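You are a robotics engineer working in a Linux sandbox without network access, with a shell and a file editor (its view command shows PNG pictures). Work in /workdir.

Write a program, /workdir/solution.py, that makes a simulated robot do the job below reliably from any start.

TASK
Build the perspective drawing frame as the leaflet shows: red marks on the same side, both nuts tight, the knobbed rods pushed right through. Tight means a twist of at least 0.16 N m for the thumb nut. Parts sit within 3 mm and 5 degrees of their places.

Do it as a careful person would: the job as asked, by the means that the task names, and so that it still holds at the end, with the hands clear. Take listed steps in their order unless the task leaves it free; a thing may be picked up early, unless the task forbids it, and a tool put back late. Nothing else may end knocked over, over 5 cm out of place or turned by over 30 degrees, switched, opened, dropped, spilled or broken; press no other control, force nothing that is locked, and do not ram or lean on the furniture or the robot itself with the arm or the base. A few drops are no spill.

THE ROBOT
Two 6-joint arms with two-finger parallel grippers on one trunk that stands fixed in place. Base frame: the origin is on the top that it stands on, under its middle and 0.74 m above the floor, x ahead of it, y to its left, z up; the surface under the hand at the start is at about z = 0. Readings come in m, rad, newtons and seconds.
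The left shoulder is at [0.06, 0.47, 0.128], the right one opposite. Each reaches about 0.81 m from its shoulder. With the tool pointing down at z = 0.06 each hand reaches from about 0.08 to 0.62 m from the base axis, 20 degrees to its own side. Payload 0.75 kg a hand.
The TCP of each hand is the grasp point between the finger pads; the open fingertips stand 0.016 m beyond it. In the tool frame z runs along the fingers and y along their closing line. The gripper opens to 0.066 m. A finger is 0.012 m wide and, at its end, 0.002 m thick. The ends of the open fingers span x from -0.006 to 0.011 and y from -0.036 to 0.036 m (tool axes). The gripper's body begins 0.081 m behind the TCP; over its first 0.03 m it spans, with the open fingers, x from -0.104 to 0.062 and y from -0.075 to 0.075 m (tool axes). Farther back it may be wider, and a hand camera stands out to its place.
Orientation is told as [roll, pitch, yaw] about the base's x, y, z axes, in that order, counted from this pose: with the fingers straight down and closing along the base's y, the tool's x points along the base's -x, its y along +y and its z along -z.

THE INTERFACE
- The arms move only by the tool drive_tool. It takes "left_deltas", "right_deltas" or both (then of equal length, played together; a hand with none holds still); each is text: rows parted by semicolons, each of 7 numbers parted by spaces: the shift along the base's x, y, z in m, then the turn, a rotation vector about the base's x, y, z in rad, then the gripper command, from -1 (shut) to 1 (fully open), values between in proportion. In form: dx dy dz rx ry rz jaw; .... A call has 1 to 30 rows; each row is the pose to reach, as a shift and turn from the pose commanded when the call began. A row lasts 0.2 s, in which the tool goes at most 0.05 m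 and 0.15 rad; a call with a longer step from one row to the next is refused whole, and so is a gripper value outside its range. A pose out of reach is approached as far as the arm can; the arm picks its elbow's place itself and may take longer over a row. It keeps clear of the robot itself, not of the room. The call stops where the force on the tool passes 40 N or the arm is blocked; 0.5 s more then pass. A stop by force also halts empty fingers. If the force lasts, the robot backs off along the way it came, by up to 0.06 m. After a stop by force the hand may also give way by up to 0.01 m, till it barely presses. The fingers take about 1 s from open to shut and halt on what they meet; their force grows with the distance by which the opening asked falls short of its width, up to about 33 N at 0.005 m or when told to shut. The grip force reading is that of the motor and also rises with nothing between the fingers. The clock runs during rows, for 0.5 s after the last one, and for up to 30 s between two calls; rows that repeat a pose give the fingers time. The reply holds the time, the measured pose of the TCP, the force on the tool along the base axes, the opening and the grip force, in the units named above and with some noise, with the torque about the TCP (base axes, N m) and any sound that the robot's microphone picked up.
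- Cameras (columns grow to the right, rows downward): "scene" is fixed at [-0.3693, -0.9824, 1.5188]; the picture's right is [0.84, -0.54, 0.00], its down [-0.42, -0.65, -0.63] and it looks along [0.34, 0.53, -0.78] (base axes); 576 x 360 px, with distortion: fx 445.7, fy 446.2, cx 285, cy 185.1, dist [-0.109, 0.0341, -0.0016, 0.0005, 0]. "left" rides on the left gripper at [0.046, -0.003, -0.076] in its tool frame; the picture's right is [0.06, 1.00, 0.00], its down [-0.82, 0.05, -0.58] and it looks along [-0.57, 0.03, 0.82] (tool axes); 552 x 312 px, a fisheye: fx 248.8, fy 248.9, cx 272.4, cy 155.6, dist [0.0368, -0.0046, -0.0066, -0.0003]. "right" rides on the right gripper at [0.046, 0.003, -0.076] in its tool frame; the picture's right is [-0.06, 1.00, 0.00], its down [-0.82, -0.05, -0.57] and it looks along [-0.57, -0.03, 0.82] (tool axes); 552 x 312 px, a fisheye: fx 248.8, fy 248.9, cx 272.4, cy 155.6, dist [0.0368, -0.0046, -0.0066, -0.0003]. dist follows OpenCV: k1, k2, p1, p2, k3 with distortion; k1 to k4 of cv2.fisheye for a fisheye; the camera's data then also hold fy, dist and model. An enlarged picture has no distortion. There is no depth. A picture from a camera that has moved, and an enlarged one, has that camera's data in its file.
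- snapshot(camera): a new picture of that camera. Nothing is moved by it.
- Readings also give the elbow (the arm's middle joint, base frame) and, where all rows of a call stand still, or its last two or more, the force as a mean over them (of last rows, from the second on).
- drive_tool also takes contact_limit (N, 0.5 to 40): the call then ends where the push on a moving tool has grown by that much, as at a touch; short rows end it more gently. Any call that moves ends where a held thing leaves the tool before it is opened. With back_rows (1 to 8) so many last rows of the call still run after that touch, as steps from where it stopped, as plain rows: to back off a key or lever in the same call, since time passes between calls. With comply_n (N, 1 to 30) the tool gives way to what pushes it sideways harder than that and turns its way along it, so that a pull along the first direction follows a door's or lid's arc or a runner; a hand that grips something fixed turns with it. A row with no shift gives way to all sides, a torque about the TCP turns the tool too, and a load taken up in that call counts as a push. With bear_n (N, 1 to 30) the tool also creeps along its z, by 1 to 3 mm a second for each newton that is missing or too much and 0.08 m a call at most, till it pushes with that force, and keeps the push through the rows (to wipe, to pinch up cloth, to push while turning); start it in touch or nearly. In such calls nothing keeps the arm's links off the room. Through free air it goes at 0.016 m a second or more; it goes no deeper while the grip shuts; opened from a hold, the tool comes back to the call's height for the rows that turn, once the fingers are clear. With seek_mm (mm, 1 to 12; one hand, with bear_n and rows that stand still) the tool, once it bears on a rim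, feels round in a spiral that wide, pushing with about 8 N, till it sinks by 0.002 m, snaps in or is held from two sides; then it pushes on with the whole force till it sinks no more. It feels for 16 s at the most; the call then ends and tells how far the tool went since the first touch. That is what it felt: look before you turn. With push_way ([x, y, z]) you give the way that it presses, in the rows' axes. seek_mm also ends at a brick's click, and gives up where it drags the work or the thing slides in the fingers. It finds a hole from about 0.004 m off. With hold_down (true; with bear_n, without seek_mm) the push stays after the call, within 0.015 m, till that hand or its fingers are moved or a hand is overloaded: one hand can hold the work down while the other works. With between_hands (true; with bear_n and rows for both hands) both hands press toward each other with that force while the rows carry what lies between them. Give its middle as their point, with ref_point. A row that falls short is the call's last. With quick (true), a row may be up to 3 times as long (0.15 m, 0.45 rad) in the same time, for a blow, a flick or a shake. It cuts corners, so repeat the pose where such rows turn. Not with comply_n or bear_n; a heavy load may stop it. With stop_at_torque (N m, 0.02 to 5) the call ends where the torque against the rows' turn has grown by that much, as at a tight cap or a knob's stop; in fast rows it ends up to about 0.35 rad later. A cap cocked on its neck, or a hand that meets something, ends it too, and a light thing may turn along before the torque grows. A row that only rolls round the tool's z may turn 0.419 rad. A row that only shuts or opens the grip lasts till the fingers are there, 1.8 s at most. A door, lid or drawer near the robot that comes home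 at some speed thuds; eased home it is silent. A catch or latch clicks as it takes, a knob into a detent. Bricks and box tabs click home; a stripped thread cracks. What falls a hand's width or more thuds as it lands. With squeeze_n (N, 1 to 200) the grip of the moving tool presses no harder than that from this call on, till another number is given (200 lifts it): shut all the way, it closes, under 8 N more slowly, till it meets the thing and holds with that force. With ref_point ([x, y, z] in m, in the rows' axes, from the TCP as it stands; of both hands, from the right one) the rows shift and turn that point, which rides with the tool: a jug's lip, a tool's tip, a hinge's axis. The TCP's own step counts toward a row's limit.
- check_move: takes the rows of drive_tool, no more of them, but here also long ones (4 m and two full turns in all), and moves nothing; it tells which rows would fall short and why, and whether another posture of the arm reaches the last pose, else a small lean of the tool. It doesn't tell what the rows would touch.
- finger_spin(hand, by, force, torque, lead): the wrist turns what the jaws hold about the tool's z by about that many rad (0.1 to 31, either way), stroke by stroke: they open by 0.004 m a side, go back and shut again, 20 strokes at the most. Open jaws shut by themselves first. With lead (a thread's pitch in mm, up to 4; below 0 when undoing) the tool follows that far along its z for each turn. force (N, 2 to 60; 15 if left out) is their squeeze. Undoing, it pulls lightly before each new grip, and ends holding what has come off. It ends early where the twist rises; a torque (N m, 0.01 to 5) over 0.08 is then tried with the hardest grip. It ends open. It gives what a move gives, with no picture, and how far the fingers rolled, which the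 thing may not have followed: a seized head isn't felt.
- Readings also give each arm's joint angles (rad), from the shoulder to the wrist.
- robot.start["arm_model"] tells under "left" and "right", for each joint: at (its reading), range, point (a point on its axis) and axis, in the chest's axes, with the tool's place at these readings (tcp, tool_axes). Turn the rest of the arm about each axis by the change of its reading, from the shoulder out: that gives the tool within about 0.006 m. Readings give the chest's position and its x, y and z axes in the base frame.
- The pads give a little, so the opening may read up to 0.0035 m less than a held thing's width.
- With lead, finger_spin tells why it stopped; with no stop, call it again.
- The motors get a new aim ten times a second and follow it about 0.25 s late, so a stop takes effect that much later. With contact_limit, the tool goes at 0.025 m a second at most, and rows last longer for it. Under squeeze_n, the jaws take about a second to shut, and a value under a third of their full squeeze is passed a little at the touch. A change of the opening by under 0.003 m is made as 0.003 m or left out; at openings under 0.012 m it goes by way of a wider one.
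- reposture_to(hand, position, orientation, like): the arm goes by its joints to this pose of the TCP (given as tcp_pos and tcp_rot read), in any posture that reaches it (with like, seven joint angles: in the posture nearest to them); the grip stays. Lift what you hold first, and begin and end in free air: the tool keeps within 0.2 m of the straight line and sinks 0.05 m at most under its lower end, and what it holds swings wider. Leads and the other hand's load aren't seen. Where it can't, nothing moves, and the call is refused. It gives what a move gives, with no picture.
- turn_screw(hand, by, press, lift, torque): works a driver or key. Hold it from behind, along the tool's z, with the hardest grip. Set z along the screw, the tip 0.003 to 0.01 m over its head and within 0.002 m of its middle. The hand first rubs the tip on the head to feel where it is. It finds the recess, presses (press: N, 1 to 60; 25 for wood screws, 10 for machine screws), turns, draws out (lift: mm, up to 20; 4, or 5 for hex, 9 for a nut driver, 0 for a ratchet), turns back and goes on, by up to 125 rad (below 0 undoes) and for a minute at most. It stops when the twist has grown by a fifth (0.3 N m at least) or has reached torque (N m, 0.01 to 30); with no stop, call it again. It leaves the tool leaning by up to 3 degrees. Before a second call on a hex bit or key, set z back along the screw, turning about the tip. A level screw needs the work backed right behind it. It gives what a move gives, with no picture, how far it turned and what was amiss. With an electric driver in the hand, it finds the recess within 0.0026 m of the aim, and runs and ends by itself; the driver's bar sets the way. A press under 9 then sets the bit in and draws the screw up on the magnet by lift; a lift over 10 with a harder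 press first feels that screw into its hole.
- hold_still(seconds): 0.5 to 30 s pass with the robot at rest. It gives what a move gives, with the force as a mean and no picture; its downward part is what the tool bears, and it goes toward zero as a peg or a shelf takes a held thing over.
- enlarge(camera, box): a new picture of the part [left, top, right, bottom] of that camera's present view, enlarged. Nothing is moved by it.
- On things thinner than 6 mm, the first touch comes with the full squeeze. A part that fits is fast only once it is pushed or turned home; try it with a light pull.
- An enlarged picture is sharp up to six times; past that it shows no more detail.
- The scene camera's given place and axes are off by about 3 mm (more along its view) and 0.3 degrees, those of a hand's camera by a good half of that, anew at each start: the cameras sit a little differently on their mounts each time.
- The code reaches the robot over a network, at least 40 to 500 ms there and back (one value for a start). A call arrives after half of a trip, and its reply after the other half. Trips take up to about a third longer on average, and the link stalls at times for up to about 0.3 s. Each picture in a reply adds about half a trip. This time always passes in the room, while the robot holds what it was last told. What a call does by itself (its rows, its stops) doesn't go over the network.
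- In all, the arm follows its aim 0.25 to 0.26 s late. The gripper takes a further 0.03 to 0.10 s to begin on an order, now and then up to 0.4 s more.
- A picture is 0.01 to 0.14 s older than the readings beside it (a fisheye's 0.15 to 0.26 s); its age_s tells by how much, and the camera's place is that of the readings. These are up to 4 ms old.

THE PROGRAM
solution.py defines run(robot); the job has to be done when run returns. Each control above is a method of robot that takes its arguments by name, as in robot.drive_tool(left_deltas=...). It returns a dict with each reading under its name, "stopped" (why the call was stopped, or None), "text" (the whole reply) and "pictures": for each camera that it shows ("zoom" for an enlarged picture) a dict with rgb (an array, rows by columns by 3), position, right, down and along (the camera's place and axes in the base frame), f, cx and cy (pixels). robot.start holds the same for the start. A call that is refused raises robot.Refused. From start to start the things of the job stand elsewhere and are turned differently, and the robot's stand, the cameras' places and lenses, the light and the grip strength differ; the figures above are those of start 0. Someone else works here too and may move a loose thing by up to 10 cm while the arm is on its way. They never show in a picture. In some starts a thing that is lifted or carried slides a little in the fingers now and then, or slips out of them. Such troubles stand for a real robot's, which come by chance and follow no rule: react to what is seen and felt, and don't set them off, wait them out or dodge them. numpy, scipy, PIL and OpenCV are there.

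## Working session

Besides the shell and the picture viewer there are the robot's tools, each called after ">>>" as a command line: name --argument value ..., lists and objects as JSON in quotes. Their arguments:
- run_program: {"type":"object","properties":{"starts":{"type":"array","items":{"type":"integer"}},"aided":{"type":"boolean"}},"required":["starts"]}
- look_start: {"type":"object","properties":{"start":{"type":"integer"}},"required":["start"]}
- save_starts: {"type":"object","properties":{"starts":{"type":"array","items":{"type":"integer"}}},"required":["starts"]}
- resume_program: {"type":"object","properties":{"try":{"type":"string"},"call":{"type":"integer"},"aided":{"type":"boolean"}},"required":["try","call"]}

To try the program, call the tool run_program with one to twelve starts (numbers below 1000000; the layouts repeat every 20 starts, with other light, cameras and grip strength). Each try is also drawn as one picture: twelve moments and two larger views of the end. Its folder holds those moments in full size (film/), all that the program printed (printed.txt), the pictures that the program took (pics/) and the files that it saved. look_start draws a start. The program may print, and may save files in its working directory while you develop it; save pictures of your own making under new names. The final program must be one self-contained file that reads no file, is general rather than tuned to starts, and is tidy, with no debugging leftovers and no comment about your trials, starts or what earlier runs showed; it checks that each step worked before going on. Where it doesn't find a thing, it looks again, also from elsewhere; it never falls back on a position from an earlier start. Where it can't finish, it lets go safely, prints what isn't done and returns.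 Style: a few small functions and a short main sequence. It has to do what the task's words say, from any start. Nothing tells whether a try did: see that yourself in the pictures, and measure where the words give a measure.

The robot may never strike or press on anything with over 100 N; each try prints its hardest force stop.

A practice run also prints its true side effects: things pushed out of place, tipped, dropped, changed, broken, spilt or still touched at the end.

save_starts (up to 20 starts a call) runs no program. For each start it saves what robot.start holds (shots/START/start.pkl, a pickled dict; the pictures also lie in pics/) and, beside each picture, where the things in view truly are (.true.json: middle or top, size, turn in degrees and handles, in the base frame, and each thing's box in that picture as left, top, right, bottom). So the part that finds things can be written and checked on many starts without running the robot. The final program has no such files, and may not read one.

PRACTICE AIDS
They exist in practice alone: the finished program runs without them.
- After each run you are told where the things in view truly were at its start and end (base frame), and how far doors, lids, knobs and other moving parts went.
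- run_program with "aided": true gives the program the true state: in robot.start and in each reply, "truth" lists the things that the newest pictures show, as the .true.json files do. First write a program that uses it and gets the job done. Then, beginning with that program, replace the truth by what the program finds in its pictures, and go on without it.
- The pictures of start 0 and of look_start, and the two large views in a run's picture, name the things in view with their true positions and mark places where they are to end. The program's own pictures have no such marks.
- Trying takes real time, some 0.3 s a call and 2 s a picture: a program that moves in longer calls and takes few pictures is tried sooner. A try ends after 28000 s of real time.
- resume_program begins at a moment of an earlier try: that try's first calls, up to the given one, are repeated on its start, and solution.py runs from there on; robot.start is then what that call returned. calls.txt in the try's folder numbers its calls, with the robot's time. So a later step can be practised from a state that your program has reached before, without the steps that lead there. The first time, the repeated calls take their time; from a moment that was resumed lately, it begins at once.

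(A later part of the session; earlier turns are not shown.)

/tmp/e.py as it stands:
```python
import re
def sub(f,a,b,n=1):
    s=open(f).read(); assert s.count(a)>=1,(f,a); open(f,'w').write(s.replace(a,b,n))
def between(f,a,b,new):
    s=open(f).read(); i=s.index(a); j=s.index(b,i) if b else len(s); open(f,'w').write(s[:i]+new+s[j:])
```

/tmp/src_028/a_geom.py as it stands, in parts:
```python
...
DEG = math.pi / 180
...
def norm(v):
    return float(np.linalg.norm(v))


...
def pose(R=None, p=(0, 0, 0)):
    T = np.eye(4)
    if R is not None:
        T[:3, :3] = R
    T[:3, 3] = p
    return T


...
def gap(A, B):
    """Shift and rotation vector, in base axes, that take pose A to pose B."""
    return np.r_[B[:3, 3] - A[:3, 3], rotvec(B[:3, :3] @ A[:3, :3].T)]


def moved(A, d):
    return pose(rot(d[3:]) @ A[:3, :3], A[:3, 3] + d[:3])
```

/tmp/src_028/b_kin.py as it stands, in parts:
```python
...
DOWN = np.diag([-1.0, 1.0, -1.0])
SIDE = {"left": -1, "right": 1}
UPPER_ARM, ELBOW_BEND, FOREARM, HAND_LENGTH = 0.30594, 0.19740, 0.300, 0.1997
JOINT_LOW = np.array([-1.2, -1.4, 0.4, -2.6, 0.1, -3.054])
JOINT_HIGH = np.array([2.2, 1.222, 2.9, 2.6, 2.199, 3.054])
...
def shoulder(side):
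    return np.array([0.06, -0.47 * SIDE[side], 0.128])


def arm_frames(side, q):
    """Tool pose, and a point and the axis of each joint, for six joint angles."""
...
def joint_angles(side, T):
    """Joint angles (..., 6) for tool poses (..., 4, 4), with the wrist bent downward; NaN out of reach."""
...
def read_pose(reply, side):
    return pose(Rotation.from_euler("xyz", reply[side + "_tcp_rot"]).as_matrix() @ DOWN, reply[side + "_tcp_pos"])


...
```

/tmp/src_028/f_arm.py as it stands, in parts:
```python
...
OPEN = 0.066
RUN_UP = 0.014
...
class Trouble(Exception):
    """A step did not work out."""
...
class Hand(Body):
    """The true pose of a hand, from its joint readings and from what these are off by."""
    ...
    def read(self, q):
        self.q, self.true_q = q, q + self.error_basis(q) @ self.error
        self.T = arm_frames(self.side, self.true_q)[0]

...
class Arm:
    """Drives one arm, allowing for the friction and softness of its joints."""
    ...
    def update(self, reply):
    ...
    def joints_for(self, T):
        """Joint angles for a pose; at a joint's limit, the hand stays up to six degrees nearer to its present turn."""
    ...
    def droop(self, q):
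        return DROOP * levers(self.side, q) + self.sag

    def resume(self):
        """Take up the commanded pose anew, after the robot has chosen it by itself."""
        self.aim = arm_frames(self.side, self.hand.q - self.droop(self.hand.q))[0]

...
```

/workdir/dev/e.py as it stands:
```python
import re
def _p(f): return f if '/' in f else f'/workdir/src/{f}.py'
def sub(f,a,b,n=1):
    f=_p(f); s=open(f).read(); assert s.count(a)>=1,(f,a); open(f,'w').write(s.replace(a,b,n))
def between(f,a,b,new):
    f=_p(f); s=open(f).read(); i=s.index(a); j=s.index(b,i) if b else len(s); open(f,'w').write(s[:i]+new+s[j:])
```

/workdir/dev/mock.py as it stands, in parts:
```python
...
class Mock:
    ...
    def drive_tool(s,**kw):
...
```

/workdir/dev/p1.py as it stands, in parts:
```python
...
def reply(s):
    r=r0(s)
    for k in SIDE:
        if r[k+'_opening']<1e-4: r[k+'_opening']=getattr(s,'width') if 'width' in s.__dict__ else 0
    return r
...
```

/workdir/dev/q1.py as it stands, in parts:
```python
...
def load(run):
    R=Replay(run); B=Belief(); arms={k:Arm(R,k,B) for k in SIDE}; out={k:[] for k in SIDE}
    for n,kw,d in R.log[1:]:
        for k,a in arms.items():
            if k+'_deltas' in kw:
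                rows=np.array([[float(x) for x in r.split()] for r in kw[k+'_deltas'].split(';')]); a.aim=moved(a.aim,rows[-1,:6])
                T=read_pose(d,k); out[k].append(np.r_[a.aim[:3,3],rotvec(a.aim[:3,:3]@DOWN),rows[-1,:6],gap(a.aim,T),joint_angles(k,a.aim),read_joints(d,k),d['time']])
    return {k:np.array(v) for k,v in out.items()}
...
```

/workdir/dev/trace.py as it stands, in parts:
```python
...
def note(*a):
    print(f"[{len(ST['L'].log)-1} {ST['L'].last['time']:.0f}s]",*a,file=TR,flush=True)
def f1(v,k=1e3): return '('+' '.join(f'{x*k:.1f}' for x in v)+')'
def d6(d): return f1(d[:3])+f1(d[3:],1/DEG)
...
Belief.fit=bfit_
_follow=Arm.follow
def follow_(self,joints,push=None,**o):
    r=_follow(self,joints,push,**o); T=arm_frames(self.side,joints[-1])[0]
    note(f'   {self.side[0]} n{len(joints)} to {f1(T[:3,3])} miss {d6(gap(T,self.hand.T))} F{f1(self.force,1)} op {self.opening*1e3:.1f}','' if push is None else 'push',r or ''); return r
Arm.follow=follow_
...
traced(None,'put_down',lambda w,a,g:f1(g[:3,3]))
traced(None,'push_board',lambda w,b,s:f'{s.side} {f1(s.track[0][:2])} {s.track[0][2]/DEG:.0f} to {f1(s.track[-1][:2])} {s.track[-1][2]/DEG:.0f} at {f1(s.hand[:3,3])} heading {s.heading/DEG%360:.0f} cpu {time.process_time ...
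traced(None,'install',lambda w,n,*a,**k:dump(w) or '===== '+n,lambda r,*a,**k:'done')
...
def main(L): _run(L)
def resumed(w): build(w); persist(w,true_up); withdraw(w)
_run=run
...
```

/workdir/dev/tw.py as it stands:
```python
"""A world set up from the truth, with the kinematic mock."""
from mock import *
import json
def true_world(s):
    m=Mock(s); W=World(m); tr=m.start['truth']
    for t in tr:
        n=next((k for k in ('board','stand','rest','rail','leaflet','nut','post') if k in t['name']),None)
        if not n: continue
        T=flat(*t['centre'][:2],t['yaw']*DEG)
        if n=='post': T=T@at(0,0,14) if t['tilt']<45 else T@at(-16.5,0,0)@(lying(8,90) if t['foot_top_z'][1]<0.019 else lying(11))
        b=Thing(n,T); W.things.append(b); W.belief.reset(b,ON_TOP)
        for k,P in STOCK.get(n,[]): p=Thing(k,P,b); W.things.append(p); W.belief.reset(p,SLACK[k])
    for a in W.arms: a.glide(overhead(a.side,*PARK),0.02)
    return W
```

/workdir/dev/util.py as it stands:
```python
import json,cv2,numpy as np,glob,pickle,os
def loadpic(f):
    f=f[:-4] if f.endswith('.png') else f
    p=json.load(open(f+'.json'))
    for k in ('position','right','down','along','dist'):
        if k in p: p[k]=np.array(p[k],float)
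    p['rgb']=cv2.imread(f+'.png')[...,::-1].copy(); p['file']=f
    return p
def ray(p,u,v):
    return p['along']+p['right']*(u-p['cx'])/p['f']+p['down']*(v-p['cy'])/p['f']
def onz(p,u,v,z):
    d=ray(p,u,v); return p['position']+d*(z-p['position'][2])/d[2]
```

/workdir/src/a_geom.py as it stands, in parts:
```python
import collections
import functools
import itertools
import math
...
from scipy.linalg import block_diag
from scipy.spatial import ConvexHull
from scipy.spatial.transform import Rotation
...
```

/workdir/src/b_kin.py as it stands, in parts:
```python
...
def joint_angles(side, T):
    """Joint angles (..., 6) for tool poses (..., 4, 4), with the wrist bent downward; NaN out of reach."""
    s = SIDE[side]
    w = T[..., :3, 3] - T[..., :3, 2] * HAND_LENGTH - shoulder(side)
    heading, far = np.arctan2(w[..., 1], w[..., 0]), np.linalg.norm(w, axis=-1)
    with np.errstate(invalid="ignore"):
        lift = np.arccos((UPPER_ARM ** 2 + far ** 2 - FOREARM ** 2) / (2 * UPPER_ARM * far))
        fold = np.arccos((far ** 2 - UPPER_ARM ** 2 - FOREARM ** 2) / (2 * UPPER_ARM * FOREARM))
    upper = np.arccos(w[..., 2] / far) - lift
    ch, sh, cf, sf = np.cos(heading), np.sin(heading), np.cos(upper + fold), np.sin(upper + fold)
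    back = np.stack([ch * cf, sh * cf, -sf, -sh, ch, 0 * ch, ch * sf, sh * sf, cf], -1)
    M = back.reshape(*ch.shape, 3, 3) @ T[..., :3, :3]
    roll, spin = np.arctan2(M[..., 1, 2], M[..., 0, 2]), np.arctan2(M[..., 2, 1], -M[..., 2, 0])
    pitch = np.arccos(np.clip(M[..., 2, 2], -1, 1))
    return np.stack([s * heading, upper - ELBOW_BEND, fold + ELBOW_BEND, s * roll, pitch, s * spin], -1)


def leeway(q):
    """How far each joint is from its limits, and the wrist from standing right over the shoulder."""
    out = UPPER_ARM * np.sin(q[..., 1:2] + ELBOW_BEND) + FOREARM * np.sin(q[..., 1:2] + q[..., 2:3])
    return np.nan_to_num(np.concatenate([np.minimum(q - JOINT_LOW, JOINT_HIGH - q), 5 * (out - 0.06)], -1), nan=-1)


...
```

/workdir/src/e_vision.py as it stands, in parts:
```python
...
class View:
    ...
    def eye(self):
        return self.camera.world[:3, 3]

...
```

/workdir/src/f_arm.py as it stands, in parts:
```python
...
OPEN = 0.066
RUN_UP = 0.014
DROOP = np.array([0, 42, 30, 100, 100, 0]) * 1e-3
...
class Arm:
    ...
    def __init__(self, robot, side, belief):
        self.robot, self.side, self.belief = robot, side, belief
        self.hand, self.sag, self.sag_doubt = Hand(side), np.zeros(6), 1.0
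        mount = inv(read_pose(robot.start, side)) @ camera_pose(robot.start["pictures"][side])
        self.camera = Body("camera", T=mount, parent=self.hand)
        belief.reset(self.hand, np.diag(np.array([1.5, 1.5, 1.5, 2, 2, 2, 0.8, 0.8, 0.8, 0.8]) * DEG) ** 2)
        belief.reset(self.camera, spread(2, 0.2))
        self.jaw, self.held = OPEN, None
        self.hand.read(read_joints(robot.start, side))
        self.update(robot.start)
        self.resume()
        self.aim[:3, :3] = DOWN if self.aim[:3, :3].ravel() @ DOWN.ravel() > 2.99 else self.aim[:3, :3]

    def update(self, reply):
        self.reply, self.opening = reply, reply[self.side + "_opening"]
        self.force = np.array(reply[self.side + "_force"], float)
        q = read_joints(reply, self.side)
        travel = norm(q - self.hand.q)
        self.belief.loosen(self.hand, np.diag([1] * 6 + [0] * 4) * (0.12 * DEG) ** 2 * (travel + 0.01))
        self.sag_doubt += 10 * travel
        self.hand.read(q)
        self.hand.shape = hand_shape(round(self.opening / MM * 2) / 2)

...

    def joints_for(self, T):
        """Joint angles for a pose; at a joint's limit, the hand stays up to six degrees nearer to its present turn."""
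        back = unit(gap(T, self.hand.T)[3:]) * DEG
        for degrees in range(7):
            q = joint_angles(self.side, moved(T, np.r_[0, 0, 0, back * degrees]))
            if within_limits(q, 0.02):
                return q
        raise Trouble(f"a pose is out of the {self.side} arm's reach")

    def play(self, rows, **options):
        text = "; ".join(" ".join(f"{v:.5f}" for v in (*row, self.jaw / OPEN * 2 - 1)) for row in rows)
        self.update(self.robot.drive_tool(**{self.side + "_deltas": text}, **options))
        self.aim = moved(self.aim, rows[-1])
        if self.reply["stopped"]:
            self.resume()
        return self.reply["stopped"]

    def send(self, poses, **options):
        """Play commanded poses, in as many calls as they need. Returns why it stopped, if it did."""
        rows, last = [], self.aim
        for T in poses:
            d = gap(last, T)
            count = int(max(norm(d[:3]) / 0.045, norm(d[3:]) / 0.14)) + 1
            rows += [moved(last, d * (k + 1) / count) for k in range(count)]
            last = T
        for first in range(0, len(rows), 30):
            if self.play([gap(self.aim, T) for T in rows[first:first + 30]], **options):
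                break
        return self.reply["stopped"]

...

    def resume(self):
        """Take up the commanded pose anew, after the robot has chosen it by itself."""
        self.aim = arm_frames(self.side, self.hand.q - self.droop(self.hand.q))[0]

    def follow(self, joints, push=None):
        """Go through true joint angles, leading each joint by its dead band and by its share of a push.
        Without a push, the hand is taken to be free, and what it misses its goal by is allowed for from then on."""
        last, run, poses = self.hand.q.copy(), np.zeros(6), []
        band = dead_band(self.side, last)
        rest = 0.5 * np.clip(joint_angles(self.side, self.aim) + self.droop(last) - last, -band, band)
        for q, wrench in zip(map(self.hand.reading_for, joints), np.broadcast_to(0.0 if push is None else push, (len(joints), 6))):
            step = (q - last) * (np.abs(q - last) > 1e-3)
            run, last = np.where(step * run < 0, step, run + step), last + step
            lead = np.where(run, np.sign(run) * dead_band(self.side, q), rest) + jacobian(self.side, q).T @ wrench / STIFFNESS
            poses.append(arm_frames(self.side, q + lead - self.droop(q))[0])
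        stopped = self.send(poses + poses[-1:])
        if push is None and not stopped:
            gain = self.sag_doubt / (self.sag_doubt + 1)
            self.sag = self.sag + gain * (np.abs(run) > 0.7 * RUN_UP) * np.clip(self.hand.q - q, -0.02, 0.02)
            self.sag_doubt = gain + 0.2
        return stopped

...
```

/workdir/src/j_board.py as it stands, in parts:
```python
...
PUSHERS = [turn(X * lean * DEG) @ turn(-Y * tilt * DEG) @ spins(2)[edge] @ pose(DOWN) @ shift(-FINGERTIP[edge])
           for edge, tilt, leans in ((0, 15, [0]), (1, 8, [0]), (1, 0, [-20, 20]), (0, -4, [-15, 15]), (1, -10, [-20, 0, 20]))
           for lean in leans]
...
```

```bash
cd /workdir; cat runs/032_start262/printed.txt | cut -c1-200 | head -30; tail -22 solution.py | cut -c1-220; cat dev/p1.py dev/mock.py | cut -c1-240
```

```text
time: 23.3
left_tcp_pos: [0.3408, 0.0928, 0.2525]
left_tcp_rot: [0.021, 0.012, -0.007]
left_force: [0.2, -1.0, 1.1]
left_torque: [-0.02, 0.02, 0.0]
left_opening: 0.0659
left_grasp_force: 0.1
left_joint angles: [0.932, 0.459, 0.0, 0.836, -0.002, 1.871, 0.923]
left_elbow: [0.1711, 0.3198, 0.371]
right_tcp_pos: [0.3638, -0.2021, 0.2154]
right_tcp_rot: [0.03, -0.007, 2.511]
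right_force: [3.9, 3.9, 0.9]
right_torque: [-0.08, 0.02, 0.08]
right_opening: 0.0301
right_grasp_force: 0.0
right_joint angles: [0.723, 0.176, 0.0, 1.389, 0.0, 1.607, -1.791]
right_elbow: [0.143, -0.3971, 0.4129]
chest position: [-0.0001, -0.0002, 0.1278]
chest axes: [[1.0, 0.0, 0.0], [0.0, 1.0, 0.0], [0.0, 0.0, 1.0]]
    L=ST['L']=Log(robot); L.base=0
    try:
        if STATE:
            w,LENS_DATA,L.base=_U(io.BytesIO(zlib.decompress(base64.b64decode(STATE[min(STATE,key=lambda t:abs(t-robot.start['time']))])))).load()
            L.start={**robot.start,'pictures':{k:{**v,'rgb':np.zeros((312,552,3))} for k,v in LENS_DATA.items()}}; [setattr(t,'seat',t.__dict__.get('seat')) for t in w.things]; old_state(w); w.now()
            try: resumed(w)
            except Trouble as t: print('Not done:',t)
        else:
            LENS_DATA={s:{k:v for k,v in robot.start['pictures'][s].items() if k!='rgb'} for s in SIDE}; main(L)
    except Exception: traceback.print_exc(); traceback.print_exc(file=TR)
    finally: overlay(); L.save(); note('cpu',time.process_time()-ST['t0']); TR.close()
def main(L):
    w=World(L); a=w.arms[1]
    def show(t): note(t,d6(gap(a.aim,read_pose(a.reply,'right'))),'t',a.reply['time'],a.reply['text'].split('\n')[-2:])
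    def rep(T):
        a.update(L.reposture_to(hand='right',position=list(T[:3,3]),orientation=list(Rotation.from_matrix(T[:3,:3]@DOWN).as_euler('xyz')),like=a.reply['right_joint angles'])); a.aim=T
    show('start'); A=a.aim.copy(); rep(A); show('rep same')
    for d in ((0.03,0,0,0,0,0),(0,0,0.03,0,0,0),(0,0,-0.03,0,0.1,0.2)):
        B=moved(A,np.array(d))
        a.send([B]); show('out'); a.send([A]); show('back drive'); a.send([B]); show('out'); rep(A); show('back rep'); a.send([A]); show('still')
    a.roll(2.5); show('rolled'); rep(a.aim); show('rep'); a.jaw=0.03; a.roll(-5); show('rolled'); rep(a.aim); show('rep'); note(a.opening,a.hand.q)
    print(a.reply['text'][:1500])
from tw import *
import traceback
S.DROOP[:]=0; S.dead_band=lambda s,q:np.zeros(6); S.STIFFNESS[:]=1e9
S.World.look=lambda self,arm,p,h,b:[True]*len(b)
S.note=S.f1=S.d6=lambda *a:None
S.run_down=lambda f,h:S.leave_nut(f,0,S.BACK); S.look_at_held=lambda *a:True; S.Fitting.look=lambda *a:True; S.World.fit=lambda *a:type('F',(),dict(share=1,seen=100)); S.persist=lambda w,a,*k:a(w,*k)
f0=S.fetch; out=[]
def tilt(h): return round(math.copysign(angle(h.pose[:3,2],-Z),-h.pose[2,0])/DEG)
def fetch(W,part,c):
    W.robot.width=c.hold.width-0.002; out.append(f'{part.name[:3]}:{c.arm.side[0]}{tilt(c.hold)}/{c.cost:.1f}'); f0(W,part,c)
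S.fetch=fetch
p0=S.put_down
def put_down(W,arm,goal): out.append(f'>({goal[0,3]*1e3:.0f},{goal[1,3]*1e3:.0f},{goal[2,3]*1e3:.0f})'); p0(W,arm,goal)
S.put_down=put_down
r0=Mock.reply
def reply(s):
    r=r0(s)
    for k in SIDE:
        if r[k+'_opening']<1e-4: r[k+'_opening']=getattr(s,'width') if 'width' in s.__dict__ else 0
    return r
Mock.reply=reply
for s in map(int,sys.argv[1:]):
    W=true_world(s); out.clear(); t0=time.time()
    try:
        S.bring_board(W); b=W.named('board')[0].T; out.append(f'B({b[0,3]*1e3:.0f},{b[1,3]*1e3:.0f},{yaw_of(b)/DEG:.0f}) {time.time()-t0:.0f}s'); S.build(W); S.true_up(W); S.withdraw(W)
    except S.Trouble as e: out.append('TROUBLE '+str(e))
    except Exception: traceback.print_exc()
    print(s,' '.join(out),f'| {time.time()-t0:.0f}s sim {W.robot.time:.0f}',flush=True)
"""Kinematic stand-in for the robot: checks reach and code only."""
from base import *
import pickle,json,copy
class Mock:
    class Refused(Exception): pass
    def __init__(s,start):
        s.start=pickle.load(open(f'/workdir/shots/{start}/start.pkl','rb'))
        s.start['truth']=json.load(open(f'/workdir/shots/{start}/pics/000_scene.true.json'))['things']
        s.T={k:read_pose(s.start,k) for k in SIDE}; s.q={k:read_joints(s.start,k) for k in SIDE}; s.jaw={k:OPEN for k in SIDE}; s.time=0; s.calls=0; s.shots=0
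        s.mount={k:inv(s.T[k])@camera_pose(s.start['pictures'][k]) for k in SIDE}
    def reply(s):
        r=dict(stopped=None,text='',pictures={},time=s.time); s.calls+=1
        for k in SIDE:
            r[k+'_tcp_pos']=s.T[k][:3,3]; r[k+'_tcp_rot']=Rotation.from_matrix(s.T[k][:3,:3]@DOWN).as_euler('xyz'); r[k+'_joint angles']=np.insert(s.q[k],2,0)
            r[k+'_opening']=s.jaw[k]; r[k+'_force']=[0,0,0]; r[k+'_torque']=[0,0,0]; r[k+'_grasp_force']=0
        return r
    def drive_tool(s,**kw):
        for k in SIDE:
            if k+'_deltas' in kw:
                rows=np.array([[float(x) for x in r.split()] for r in kw[k+'_deltas'].split(';')]); T0=s.T[k]
                for r in rows:
                    T=moved(T0,r[:6]); q=joint_angles(k,T)
                    if np.isnan(q).any() or (q<JOINT_LOW).any() or (q>JOINT_HIGH).any() or np.abs(q-s.q[k]).max()>0.5: print('MOCK bad row',k,T[:3,3]*1e3,q,s.q[k])
                    if not np.isnan(q).any(): s.q[k]=q
                    s.T[k]=T
                s.jaw[k]=(rows[-1,6]+1)/2*OPEN
        s.time+=0.2*len(rows)+0.7
        return s.reply()
    def enlarge(s,camera,box):
        s.shots+=1
        C=s.T[camera]@s.mount[camera] if camera in SIDE else camera_pose(s.start['pictures']['scene'])
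        return dict(pictures=dict(zoom=dict(rgb=np.zeros((64,64,3),np.uint8),f=50,cx=32,cy=32,position=C[:3,3],right=C[:3,0],down=C[:3,1],along=C[:3,2])))
    def __getattr__(s,n): return lambda **kw:s.reply()
if __name__=='__main__':
    import os; os.chdir('/tmp'); G={}; exec(compile(open('/workdir/solution.py').read(),'/workdir/solution.py','exec'),G); m=Mock(int(sys.argv[1])); G['run'](m); print(m.time,m.calls,m.shots)
```

```bash
cd /workdir; cat runs/032_start262/trace.txt | cut -c1-170 | head -32; cat dev/tw.py dev/base.py | cut -c1-220
```

```text
[0 0s] start (-0.2 -0.3 -9.5)(-0.8 1.0 0.4) t 0.0 ['chest position: [-0.0001, -0.0002, 0.1278]', 'chest axes: [[1.0, -0.0002, 0.0], [0.0002, 1.0, 0.0], [0.0, 0.0, 1.0]]']
[1 1s] rep same (-0.9 -0.8 -9.5)(-1.0 1.2 0.3) t 0.8 ['chest position: [-0.0001, -0.0002, 0.1278]', 'chest axes: [[1.0, 0.0, 0.0], [0.0, 1.0, 0.0], [0.0, 0.0, 1.0]]']
[2 2s] out (-2.1 -1.1 -9.5)(-0.9 1.3 -0.3) t 1.6 ['chest position: [-0.0001, -0.0002, 0.1278]', 'chest axes: [[1.0, 0.0, 0.0], [0.0, 1.0, 0.0], [0.0, 0.0, 1.0]]']
[3 2s] back drive (3.2 1.2 -11.5)(-1.1 1.4 0.2) t 2.4 ['chest position: [-0.0001, -0.0002, 0.1278]', 'chest axes: [[1.0, 0.0, 0.0], [0.0, 1.0, 0.0], [0.0, 0.0, 1.0]]']
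[4 3s] out (-3.7 -1.2 -9.7)(-0.9 1.3 -0.3) t 3.2 ['chest position: [-0.0001, -0.0002, 0.1278]', 'chest axes: [[1.0, 0.0, 0.0], [0.0, 1.0, 0.0], [0.0, 0.0, 1.0]]']
[5 4s] back rep (2.8 0.7 -10.9)(-1.1 1.5 0.2) t 4.1 ['chest position: [-0.0001, -0.0002, 0.1278]', 'chest axes: [[1.0, 0.0, 0.0], [0.0, 1.0, 0.0], [0.0, 0.0, 1.0]]']
[6 5s] still (2.3 0.3 -11.3)(-1.1 1.5 0.2) t 4.9 ['chest position: [-0.0001, -0.0002, 0.1278]', 'chest axes: [[1.0, 0.0, 0.0], [0.0, 1.0, 0.0], [0.0, 0.0, 1.0]]']
[7 6s] out (0.4 -1.2 -12.7)(-1.2 1.6 0.1) t 5.6 ['chest position: [-0.0001, -0.0002, 0.1278]', 'chest axes: [[1.0, 0.0, 0.0], [0.0, 1.0, 0.0], [0.0, 0.0, 1.0]]']
[8 6s] back drive (2.5 0.7 -9.2)(-1.0 1.4 0.1) t 6.4 ['chest position: [-0.0001, -0.0002, 0.1278]', 'chest axes: [[1.0, 0.0, 0.0], [0.0, 1.0, 0.0], [0.0, 0.0, 1.0]]']
[9 7s] out (0.7 -1.4 -11.4)(-1.1 1.5 0.1) t 7.2 ['chest position: [-0.0001, -0.0002, 0.1278]', 'chest axes: [[1.0, 0.0, 0.0], [0.0, 1.0, 0.0], [0.0, 0.0, 1.0]]']
[10 8s] back rep (2.2 0.4 -9.9)(-1.1 1.4 0.1) t 8.1 ['chest position: [-0.0001, -0.0002, 0.1278]', 'chest axes: [[1.0, 0.0, 0.0], [0.0, 1.0, 0.0], [0.0, 0.0, 1.0]]']
[11 9s] still (2.1 0.4 -10.5)(-1.1 1.4 0.1) t 8.9 ['chest position: [-0.0001, -0.0002, 0.1278]', 'chest axes: [[1.0, 0.0, 0.0], [0.0, 1.0, 0.0], [0.0, 0.0, 1.0]]']
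[12 10s] out (-0.1 0.2 -2.2)(-0.4 0.0 -0.3) t 9.9 ['chest position: [-0.0001, -0.0002, 0.1278]', 'chest axes: [[1.0, 0.0, 0.0], [0.0, 1.0, 0.0], [0.0, 0.0, 1.0]]']
[13 11s] back drive (-0.2 -2.3 -16.2)(-1.4 2.0 0.2) t 10.9 ['chest position: [-0.0001, -0.0002, 0.1278]', 'chest axes: [[1.0, 0.0, 0.0], [0.0, 1.0, 0.0], [0.0, 0.0, 1.0]]
[14 12s] out (0.3 0.2 -3.0)(-0.4 0.0 -0.3) t 11.9 ['chest position: [-0.0001, -0.0002, 0.1278]', 'chest axes: [[1.0, 0.0, 0.0], [0.0, 1.0, 0.0], [0.0, 0.0, 1.0]]']
[15 13s] back rep (-0.2 -1.5 -16.8)(-1.5 2.2 0.3) t 12.8 ['chest position: [-0.0001, -0.0002, 0.1278]', 'chest axes: [[1.0, 0.0, 0.0], [0.0, 1.0, 0.0], [0.0, 0.0, 1.0]]']
[16 14s] still (0.2 -1.5 -15.5)(-1.5 2.0 0.3) t 13.6 ['chest position: [-0.0001, -0.0002, 0.1278]', 'chest axes: [[1.0, 0.0, 0.0], [0.0, 1.0, 0.0], [0.0, 0.0, 1.0]]']
[17 16s] rolled (-0.1 -0.3 -14.2)(-1.2 1.8 9.6) t 15.6 ['chest position: [-0.0001, -0.0002, 0.1278]', 'chest axes: [[1.0, 0.0, 0.0], [0.0, 1.0, 0.0], [0.0, 0.0, 1.0]]']
[18 21s] rep (0.0 -1.2 -12.9)(-1.5 1.5 -0.7) t 20.8 ['chest position: [-0.0001, -0.0002, 0.1278]', 'chest axes: [[1.0, 0.0, 0.0], [0.0, 1.0, 0.0], [0.0, 0.0, 1.0]]']
[19 22s] rolled (-0.1 -1.0 -12.8)(-0.2 2.3 72.9) t 21.6 ['chest position: [-0.0001, -0.0002, 0.1278]', 'chest axes: [[1.0, 0.0, 0.0], [0.0, 1.0, 0.0], [0.0, 0.0, 1.0]]']
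[20 23s] rep (-0.2 0.8 -12.2)(-1.1 1.3 0.6) t 23.3 ['chest position: [-0.0001, -0.0002, 0.1278]', 'chest axes: [[1.0, 0.0, 0.0], [0.0, 1.0, 0.0], [0.0, 0.0, 1.0]]']
[20 23s] 0.0301 [ 0.7  0.2  1.4  0.   1.6 -1.8]
[20 23s] cpu 0.1329580210000001
"""A world set up from the truth, with the kinematic mock."""
from mock import *
import json
def true_world(s):
    m=Mock(s); W=World(m); tr=m.start['truth']
    for t in tr:
        n=next((k for k in ('board','stand','rest','rail','leaflet','nut','post') if k in t['name']),None)
        if not n: continue
        T=flat(*t['centre'][:2],t['yaw']*DEG)
        if n=='post': T=T@at(0,0,14) if t['tilt']<45 else T@at(-16.5,0,0)@(lying(8,90) if t['foot_top_z'][1]<0.019 else lying(11))
        b=Thing(n,T); W.things.append(b); W.belief.reset(b,ON_TOP)
        for k,P in STOCK.get(n,[]): p=Thing(k,P,b); W.things.append(p); W.belief.reset(p,SLACK[k])
    for a in W.arms: a.glide(overhead(a.side,*PARK),0.02)
    return W
import sys,types,glob,time; sys.path.insert(0,'/workdir/dev')
from util import *; from draw import *
S=types.ModuleType('S'); exec(compile(''.join(open(f).read() for f in sorted(glob.glob('/workdir/src/[a-y]_*.py'))),'sol','exec'),S.__dict__)
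globals().update({k:v for k,v in S.__dict__.items() if not k.startswith('__')})
np.set_printoptions(precision=2,suppress=True,linewidth=200)
U=np.r_[[MM]*3,[DEG]*3]
def dims(D,keys,items,free,reaches=(8,6,4,3,2,2),prior=0.1):
    """items: (view, body, make_shape(D), others, setup); free: {body: cov}"""
    bodies=list(free); first=[b.T for b in bodies]; n=len(keys); N=n+6*len(bodies)
    for reach in reaches:
        H=np.zeros((N,N)); g=np.zeros(N); shares=[]
        for v,body,mk,others,setup in items:
            if setup: setup()
            sh=body.shape=mk(D); t=edge_points(v,body,others)
            if not len(t): continue
            pts,px,nrm,d=image_edges(v,body,t)
            off,w=nearest_edges(edge_strength(v,px,nrm,d,reach),0.7*reach); shares.append(((w>0)&(np.abs(off)<1.3)).mean()); w=w*t[:,9]/(1+(off/(0.6*reach))**2)**2
            eye=apply(inv(body.world),v.eye); L0=sh.edges(eye); a,b=L0[:,:3],L0[:,3:6]; u=b-a
            s=np.clip(((t[:,None,:3]-a)*u).sum(-1)/(u*u).sum(-1),0,1); dist=np.linalg.norm(a+s[...,None]*u-t[:,None,:3],axis=-1)+1e-3*(1-np.abs(t[:,3:6]@unit(u).T)); k=dist.argmin(1); s=s[np.arange(len(k)),k][:,None]
            J=np.zeros((len(k),N))
            for i,key in enumerate(keys):
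                L1=mk({**D,key:D[key]+1e-2}).edges(eye)
                if len(L1)!=len(L0): continue
                J[:,i]=((v.project(apply(body.world,L1[k,:3]*(1-s)+L1[k,3:6]*s))-v.project(apply(body.world,L0[k,:3]*(1-s)+L0[k,3:6]*s)))*nrm).sum(1)/1e-2
            for i,f in enumerate(bodies):
                if f in body.chain()+v.camera.chain(): J[:,n+6*i:n+6*i+6]=(pixel_rates(v,body,pts,[f])*nrm[:,:,None]).sum(1)
            H+=J.T@(J*w[:,None]); g+=J.T@(w*off)
        for i,(f,T) in enumerate(zip(bodies,first)):
            sl=slice(n+6*i,n+6*i+6); P=np.linalg.inv(free[f]); H[sl,sl]+=P; g[sl]-=P@gap(np.eye(4),inv(T)@f.T)
        H[:n,:n]+=np.eye(n)*prior; dl=np.linalg.solve(H,g)
        for key,x in zip(keys,dl): D[key]=D[key]+x
        for i,f in enumerate(bodies): f.T=f.T@twist(dl[n+6*i:n+6*i+6])
    print({k:(round(float(D[k]),2),round(float(s),2)) for k,s in zip(keys,np.sqrt(np.diag(np.linalg.inv(H))))},'share',np.percentile(shares,[0,10,50]))
```

```bash
cd /workdir; cp -r src /tmp/src_033pre; python3 - <<'E'
exec(open('/workdir/dev/e.py').read())
sub('a_geom','from scipy.spatial import ConvexHull','from scipy.optimize import least_squares\nfrom scipy.spatial import ConvexHull')
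between('b_kin','    """Joint angles (..., 6) for tool poses','    upper = np.arccos','''    """Joint angles (..., 6) for tool poses (..., 4, 4), with the wrist bent downward; out of reach, the arm is straight."""
    s = SIDE[side]
    w = T[..., :3, 3] - T[..., :3, 2] * HAND_LENGTH - shoulder(side)
    heading, far = np.arctan2(w[..., 1], w[..., 0]), np.linalg.norm(w, axis=-1)
    lift = np.arccos(np.clip((UPPER_ARM ** 2 + far ** 2 - FOREARM ** 2) / (2 * UPPER_ARM * far), -1, 1))
    fold = np.arccos(np.clip((far ** 2 - UPPER_ARM ** 2 - FOREARM ** 2) / (2 * UPPER_ARM * FOREARM), -1, 1))
''')
sub('b_kin',"np.nan_to_num(np.concatenate([np.minimum(q - JOINT_LOW, JOINT_HIGH - q), 5 * (out - 0.06)], -1), nan=-1)","np.concatenate([np.minimum(q - JOINT_LOW, JOINT_HIGH - q), 5 * (out - 0.06)], -1)")
between('f_arm','        self.resume()\n        self.aim[:3, :3]','    def update','''        self.resume()

''')
between('f_arm','    def joints_for','    def send','''    def joints_for(self, T):
        """Joint angles for a pose; at the joints' limits, those that bring the hand, or what it holds, closest to it."""
        error, point = self.hand.true_q - self.hand.q, self.held.T if self.held else np.eye(4)
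        low, high = JOINT_LOW + np.maximum(error, 0) + 0.02, JOINT_HIGH + np.minimum(error, 0) - 0.02
        q = joint_angles(self.side, T)
        if (np.clip(q, low, high) == q).all():
            return q
        nearest = least_squares(lambda q: gap(arm_frames(self.side, q)[0] @ point, T @ point) * np.repeat([1, 0.05], 3),
                                np.clip(q, low, high), bounds=(low, high))
        if norm(nearest.fun) > 0.012:
            raise Trouble(f"a pose is out of the {self.side} arm's reach")
        return nearest.x

    def play(self, rows, **options):
        text = "; ".join(" ".join(f"{v:.5f}" for v in (*row, self.jaw / OPEN * 2 - 1)) for row in rows)
        self.update(self.robot.drive_tool(**{self.side + "_deltas": text}, **options))
        self.aim, self.stopped = moved(self.aim, rows[-1]), self.reply["stopped"]
        if self.stopped or "out of reach" in self.reply["text"]:
            self.resume()
        return self.stopped

''')
sub('f_arm','''                break
        return self.reply["stopped"]''','''                break
        return self.stopped''')
between('f_arm','    def resume','    def follow','''    def resume(self):
        """Command the pose that the hand is at, so that it is known again after the robot has chosen one by itself."""
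        self.sag, self.sag_doubt = np.zeros(6), 0.0
        self.aim = arm_frames(self.side, np.clip(self.hand.q - self.droop(self.hand.q), -3.04, 3.04))[0]
        turned = Rotation.from_matrix(self.aim[:3, :3] @ DOWN).as_euler("xyz")
        with contextlib.suppress(self.robot.Refused):
            self.update(self.robot.reposture_to(hand=self.side, position=self.aim[:3, 3].tolist(), orientation=turned.tolist(),
                                                like=list(self.reply[self.side + "_joint angles"])))

''')
sub('f_arm','''self.sag = self.sag + gain * (np.abs(run) > 0.7 * RUN_UP) * np.clip(self.hand.q - q, -0.02, 0.02)''','''self.sag = np.clip(self.sag + gain * (np.abs(run) > 0.7 * RUN_UP) * (self.hand.q - q), -MOST_SAG, MOST_SAG)''')
sub('f_arm','RUN_UP = 0.014','RUN_UP, MOST_SAG = 0.014, 0.015')
sub('f_arm','self.hand, self.sag, self.sag_doubt = Hand(side), np.zeros(6), 1.0','self.hand, self.sag_doubt, self.stopped = Hand(side), 0.0, None')
sub('a_geom','import collections\n','import collections\nimport contextlib\n')
sub('/workdir/dev/trace.py',"at {f1(s.hand[:3,3])} heading {s.heading/DEG%360:.0f} cpu","at {f1(s.spot[:3,3])} pusher {[np.allclose(p,s.pusher) for p in PUSHERS].index(True)} cpu")
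sub('/workdir/dev/trace.py',"op {self.opening*1e3:.1f}','' if push is None else 'push'","op {self.opening*1e3:.1f}','sag('+' '.join(f'{v*1e3:.0f}' for v in self.sag)+')' if push is None else 'push'")
sub('/workdir/dev/trace.py',"_follow=Arm.follow","_res=Arm.resume\ndef res_(self):\n    a=self.reply; _res(self); note('   resume',self.side[0],d6(gap(read_pose(a,self.side),read_pose(self.reply,self.side))),'REFUSED' if a is self.reply else '','OUT OF REACH' if 'out of reach' in a['text'] else '')\nArm.resume=res_\n_lsq=least_squares\ndef least_squares(*a,**k):\n    r=_lsq(*a,**k)\n    if norm(r.fun)>0.001: note('   limit',f1(r.fun[:3]),f1(r.fun[3:],20/DEG),r.active_mask)\n    return r\n_follow=Arm.follow")
sub('/workdir/dev/mock.py',"    def enlarge","    def reposture_to(s,hand,position,orientation,like):\n        s.T[hand]=pose(Rotation.from_euler('xyz',orientation).as_matrix()@DOWN,position); return s.reply()\n    def enlarge")
E
cd dev; (OMP_NUM_THREADS=1 timeout 550 python3 p1.py 15 > /tmp/o1 2>&1 &  OMP_NUM_THREADS=1 timeout 550 python3 p1.py 19 > /tmp/o2 2>&1; wait); cat /tmp/o1 /tmp/o2 | cut -c1-600 | tail
```

```text
15 nut:r0/2.1 >(350,-100,0) B(205,30,-90) 50s upr:l16/0.5 upr:l0/0.0 rod:l8/0.1 rod:l0/0.0 rod:l0/0.0 rai:r-12/2.1 nut:r0/2.1 nut:r15/4.4 >(170,25,25) nut:l0/2.1 kno:r-70/3.4 kno:r-45/2.1 kno:r-70/1.4 kno:r-45/2.1 TROUBLE no way is found to bring a post to its seat | 96s sim 560
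19 B(206,18,-90) 39s upr:l16/0.6 upr:l0/0.0 rod:l8/0.1 rod:l0/0.0 rod:l0/0.0 rai:r-12/2.0 nut:r0/2.1 nut:r0/2.1 >(170,0,25) nut:l0/2.1 kno:r-45/2.1 kno:r-45/2.1 TROUBLE no way is found to bring a post to its seat | 86s sim 639
```

```bash
cd /workdir/dev; sed -i 's/self.sag, self.sag_doubt = np.zeros(6), 0.0/self.sag, self.sag_doubt = np.zeros(6), 1.0/' ../src/f_arm.py; python3 - <<'E'
import json
for s in (15,19,2,18,1):
    for t in json.load(open(f'/workdir/shots/{s}/pics/000_scene.true.json'))['things']:
        if any(k in t['name'] for k in ('post','stand','rest','leaflet')): print(s,t['name'],t['centre'],t.get('yaw'),t.get('tilt'),t.get('foot_top_z'))
E
cat lay.py | head -30; cat ../src/c_shape.py | grep -n "def \|^class "
```

```text
15 sight post [0.349, 0.417, 0.008] -29.0 90 [0.0, 0.016]
15 leaflet [0.489, 0.044, 0.133] -90.0 0 [0.0, 0.265]
15 drilled stand [0.248, 0.304, 0.015] -127.0 0 [0.0, 0.03]
15 notched rest [0.205, -0.223, 0.012] -112.0 0 [0.0, 0.023]
19 sight post [0.36, 0.414, 0.011] 66.0 90 [0.0, 0.022]
19 drilled stand [0.381, 0.254, 0.015] -85.0 0 [0.0, 0.03]
19 notched rest [0.439, -0.324, 0.012] -87.0 0 [0.0, 0.023]
19 leaflet [0.645, -0.018, 0.133] -91.0 0 [0.0, 0.265]
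2 sight post [0.508, 0.033, 0.031] 1.0 0 [0.0, 0.061]
2 notched rest [0.359, -0.3, 0.012] -81.0 0 [0.0, 0.023]
2 drilled stand [0.284, 0.282, 0.015] -57.0 0 [0.0, 0.03]
2 leaflet [0.643, -0.002, 0.133] -91.0 0 [0.0, 0.265]
18 sight post [0.511, -0.02, 0.031] 89.0 0 [0.0, 0.061]
18 notched rest [0.369, -0.252, 0.012] -88.0 0 [0.0, 0.023]
18 drilled stand [0.369, 0.327, 0.015] -93.0 0 [0.0, 0.03]
18 leaflet [0.652, 0.067, 0.133] -90.0 0 [0.0, 0.265]
1 sight post [0.371, 0.189, 0.031] 121.0 0 [0.0, 0.061]
1 notched rest [0.246, -0.254, 0.012] -106.0 0 [0.0, 0.023]
1 drilled stand [0.238, 0.304, 0.015] -106.0 0 [0.0, 0.03]
1 leaflet [0.583, 0.017, 0.133] -90.0 0 [0.0, 0.265]
from base import *
import json
def things(s): return json.load(open(f'/workdir/shots/{s}/pics/000_scene.true.json'))['things']
K=330
def px(P): P=np.asarray(P); return np.stack([165-P[...,1]*K,250-P[...,0]*K],-1).round().astype(np.int32)
def rect(im,T,lo,hi,col,th=1): cv2.polylines(im,[px(apply(T,[(lo[0],lo[1],0),(hi[0],lo[1],0),(hi[0],hi[1],0),(lo[0],hi[1],0)]))],True,col,th,cv2.LINE_AA)
def sheet(s):
    im=np.full((270,330,3),255,np.uint8); cv2.putText(im,str(s),(4,16),0,0.6,(0,0,0),2); cv2.rectangle(im,(0,0),(329,269),(0,0,0),1)
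    for k in SIDE: cv2.circle(im,tuple(px(shoulder(k))),int(0.52*K),(220,220,220),1); cv2.circle(im,tuple(px(shoulder(k))),int(0.09*K),(100,100,100),1)
    cv2.circle(im,tuple(px([0,0,0])),int(0.05*K),(0,0,0),1)
    for t in things(s):
        T=flat(*t['centre'][:2],t['yaw']*DEG); h=np.array(t['size'])/2; n=t['name']
        if 'knobbed' in n: rect(im,T,(-.005,-.115),(.005,.115),(0,160,200)); continue
        rect(im,T,-h,h,(0,0,200) if 'board' in n else (200,0,0) if 'post' in n else (0,130,0) if 'nut' in n else (60,60,60))
        if 'board' in n:
            rect(im,T,(-.12,.04),(.12,.1),(0,0,200)); rect(im,T,(.1,.063),(.335,.067),(200,0,200))
    return im
if __name__=='__main__': grid([sheet(s) for s in range(20)],'/workdir/v/a.png',5)
5:class Shape:
8:    def __init__(self):
11:    def solid(self, points):
21:    def add(self, other, T):
31:    def line(self, a, b, face, other=None, dark=(0, 0, 0)):
37:    def block(self, lo, hi):
40:    def box(self, lo, hi, skip=lambda mid: False):
51:    def outline(self, points, face, hole=False, walls=False):
60:    def slot(self, x, y, z, wide, deep):
64:    def ring(self, mid, face, radius, hole=False, walls=False):
67:    def tube(self, a, b, ra, rb=None):
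73:    def edges(self, eye):
91:    def hides(self, eye, points, margin):
108:    def bounds(self):
111:    def distance(self, points, cap):
120:    def apart(self, other, T, cap):
125:def circle(mid, axis, radius, count, grow=1.0):
132:class Body:
137:    def __init__(self, name, shape=None, T=None, parent=None):
142:    def world(self):
145:    def chain(self):
148:    def attach(self, parent):
152:    def rates(self):
155:    def correct(self, change):
```

```bash
cd /workdir/dev; python3 lay.py; cat ../src/c_shape.py | sed -n 105,156p
```

```text
        return hidden

    def bounds(self):
        return np.array([[f(points, 0) for points in self.corners] for f in (np.min, np.max)])

    def distance(self, points, cap):
        """About how far the nearest of the points is from the solids, up to cap; below zero inside."""
        lo, hi = self.bounds[0] - cap, self.bounds[1] + cap
        points = points[((points > lo.min(0)) & (points < hi.max(0))).all(1)]
        if len(points):
            for k in np.flatnonzero(((lo < points.max(0)) & (hi > points.min(0))).all(1)):
                cap = min(cap, (self.solids[k][:, :3] @ points.T + self.solids[k][:, 3:]).max(0).min())
        return cap

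    def apart(self, other, T, cap):
        """About how far this shape is from another that stands at this pose."""
        return other.distance(apply(inv(T), self.skin), self.distance(apply(T, other.skin), cap))


def circle(mid, axis, radius, count, grow=1.0):
    u = unit(np.cross(axis, X if abs(axis[0]) < 0.9 else Y))
    v = np.cross(axis, u)
    t = np.arange(count)[:, None] * 2 * math.pi / count
    return np.asarray(mid, float) + radius * grow * (np.cos(t) * u + np.sin(t) * v)


class Body:
    """Something with a pose, in the world or riding on a parent."""

    jitter = np.zeros((6, 6))

    def __init__(self, name, shape=None, T=None, parent=None):
        self.name, self.shape, self.parent = name, shape, parent
        self.T = np.eye(4) if T is None else T

    @property
    def world(self):
        return self.T if self.parent is None else self.parent.world @ self.T

    def chain(self):
        return [self] + (self.parent.chain() if self.parent else [])

    def attach(self, parent):
        self.T = self.world if parent is None else inv(parent.world) @ self.world
        self.parent = parent

    def rates(self):
        return np.eye(6)

    def correct(self, change):
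        self.T = self.T @ twist(change)
```

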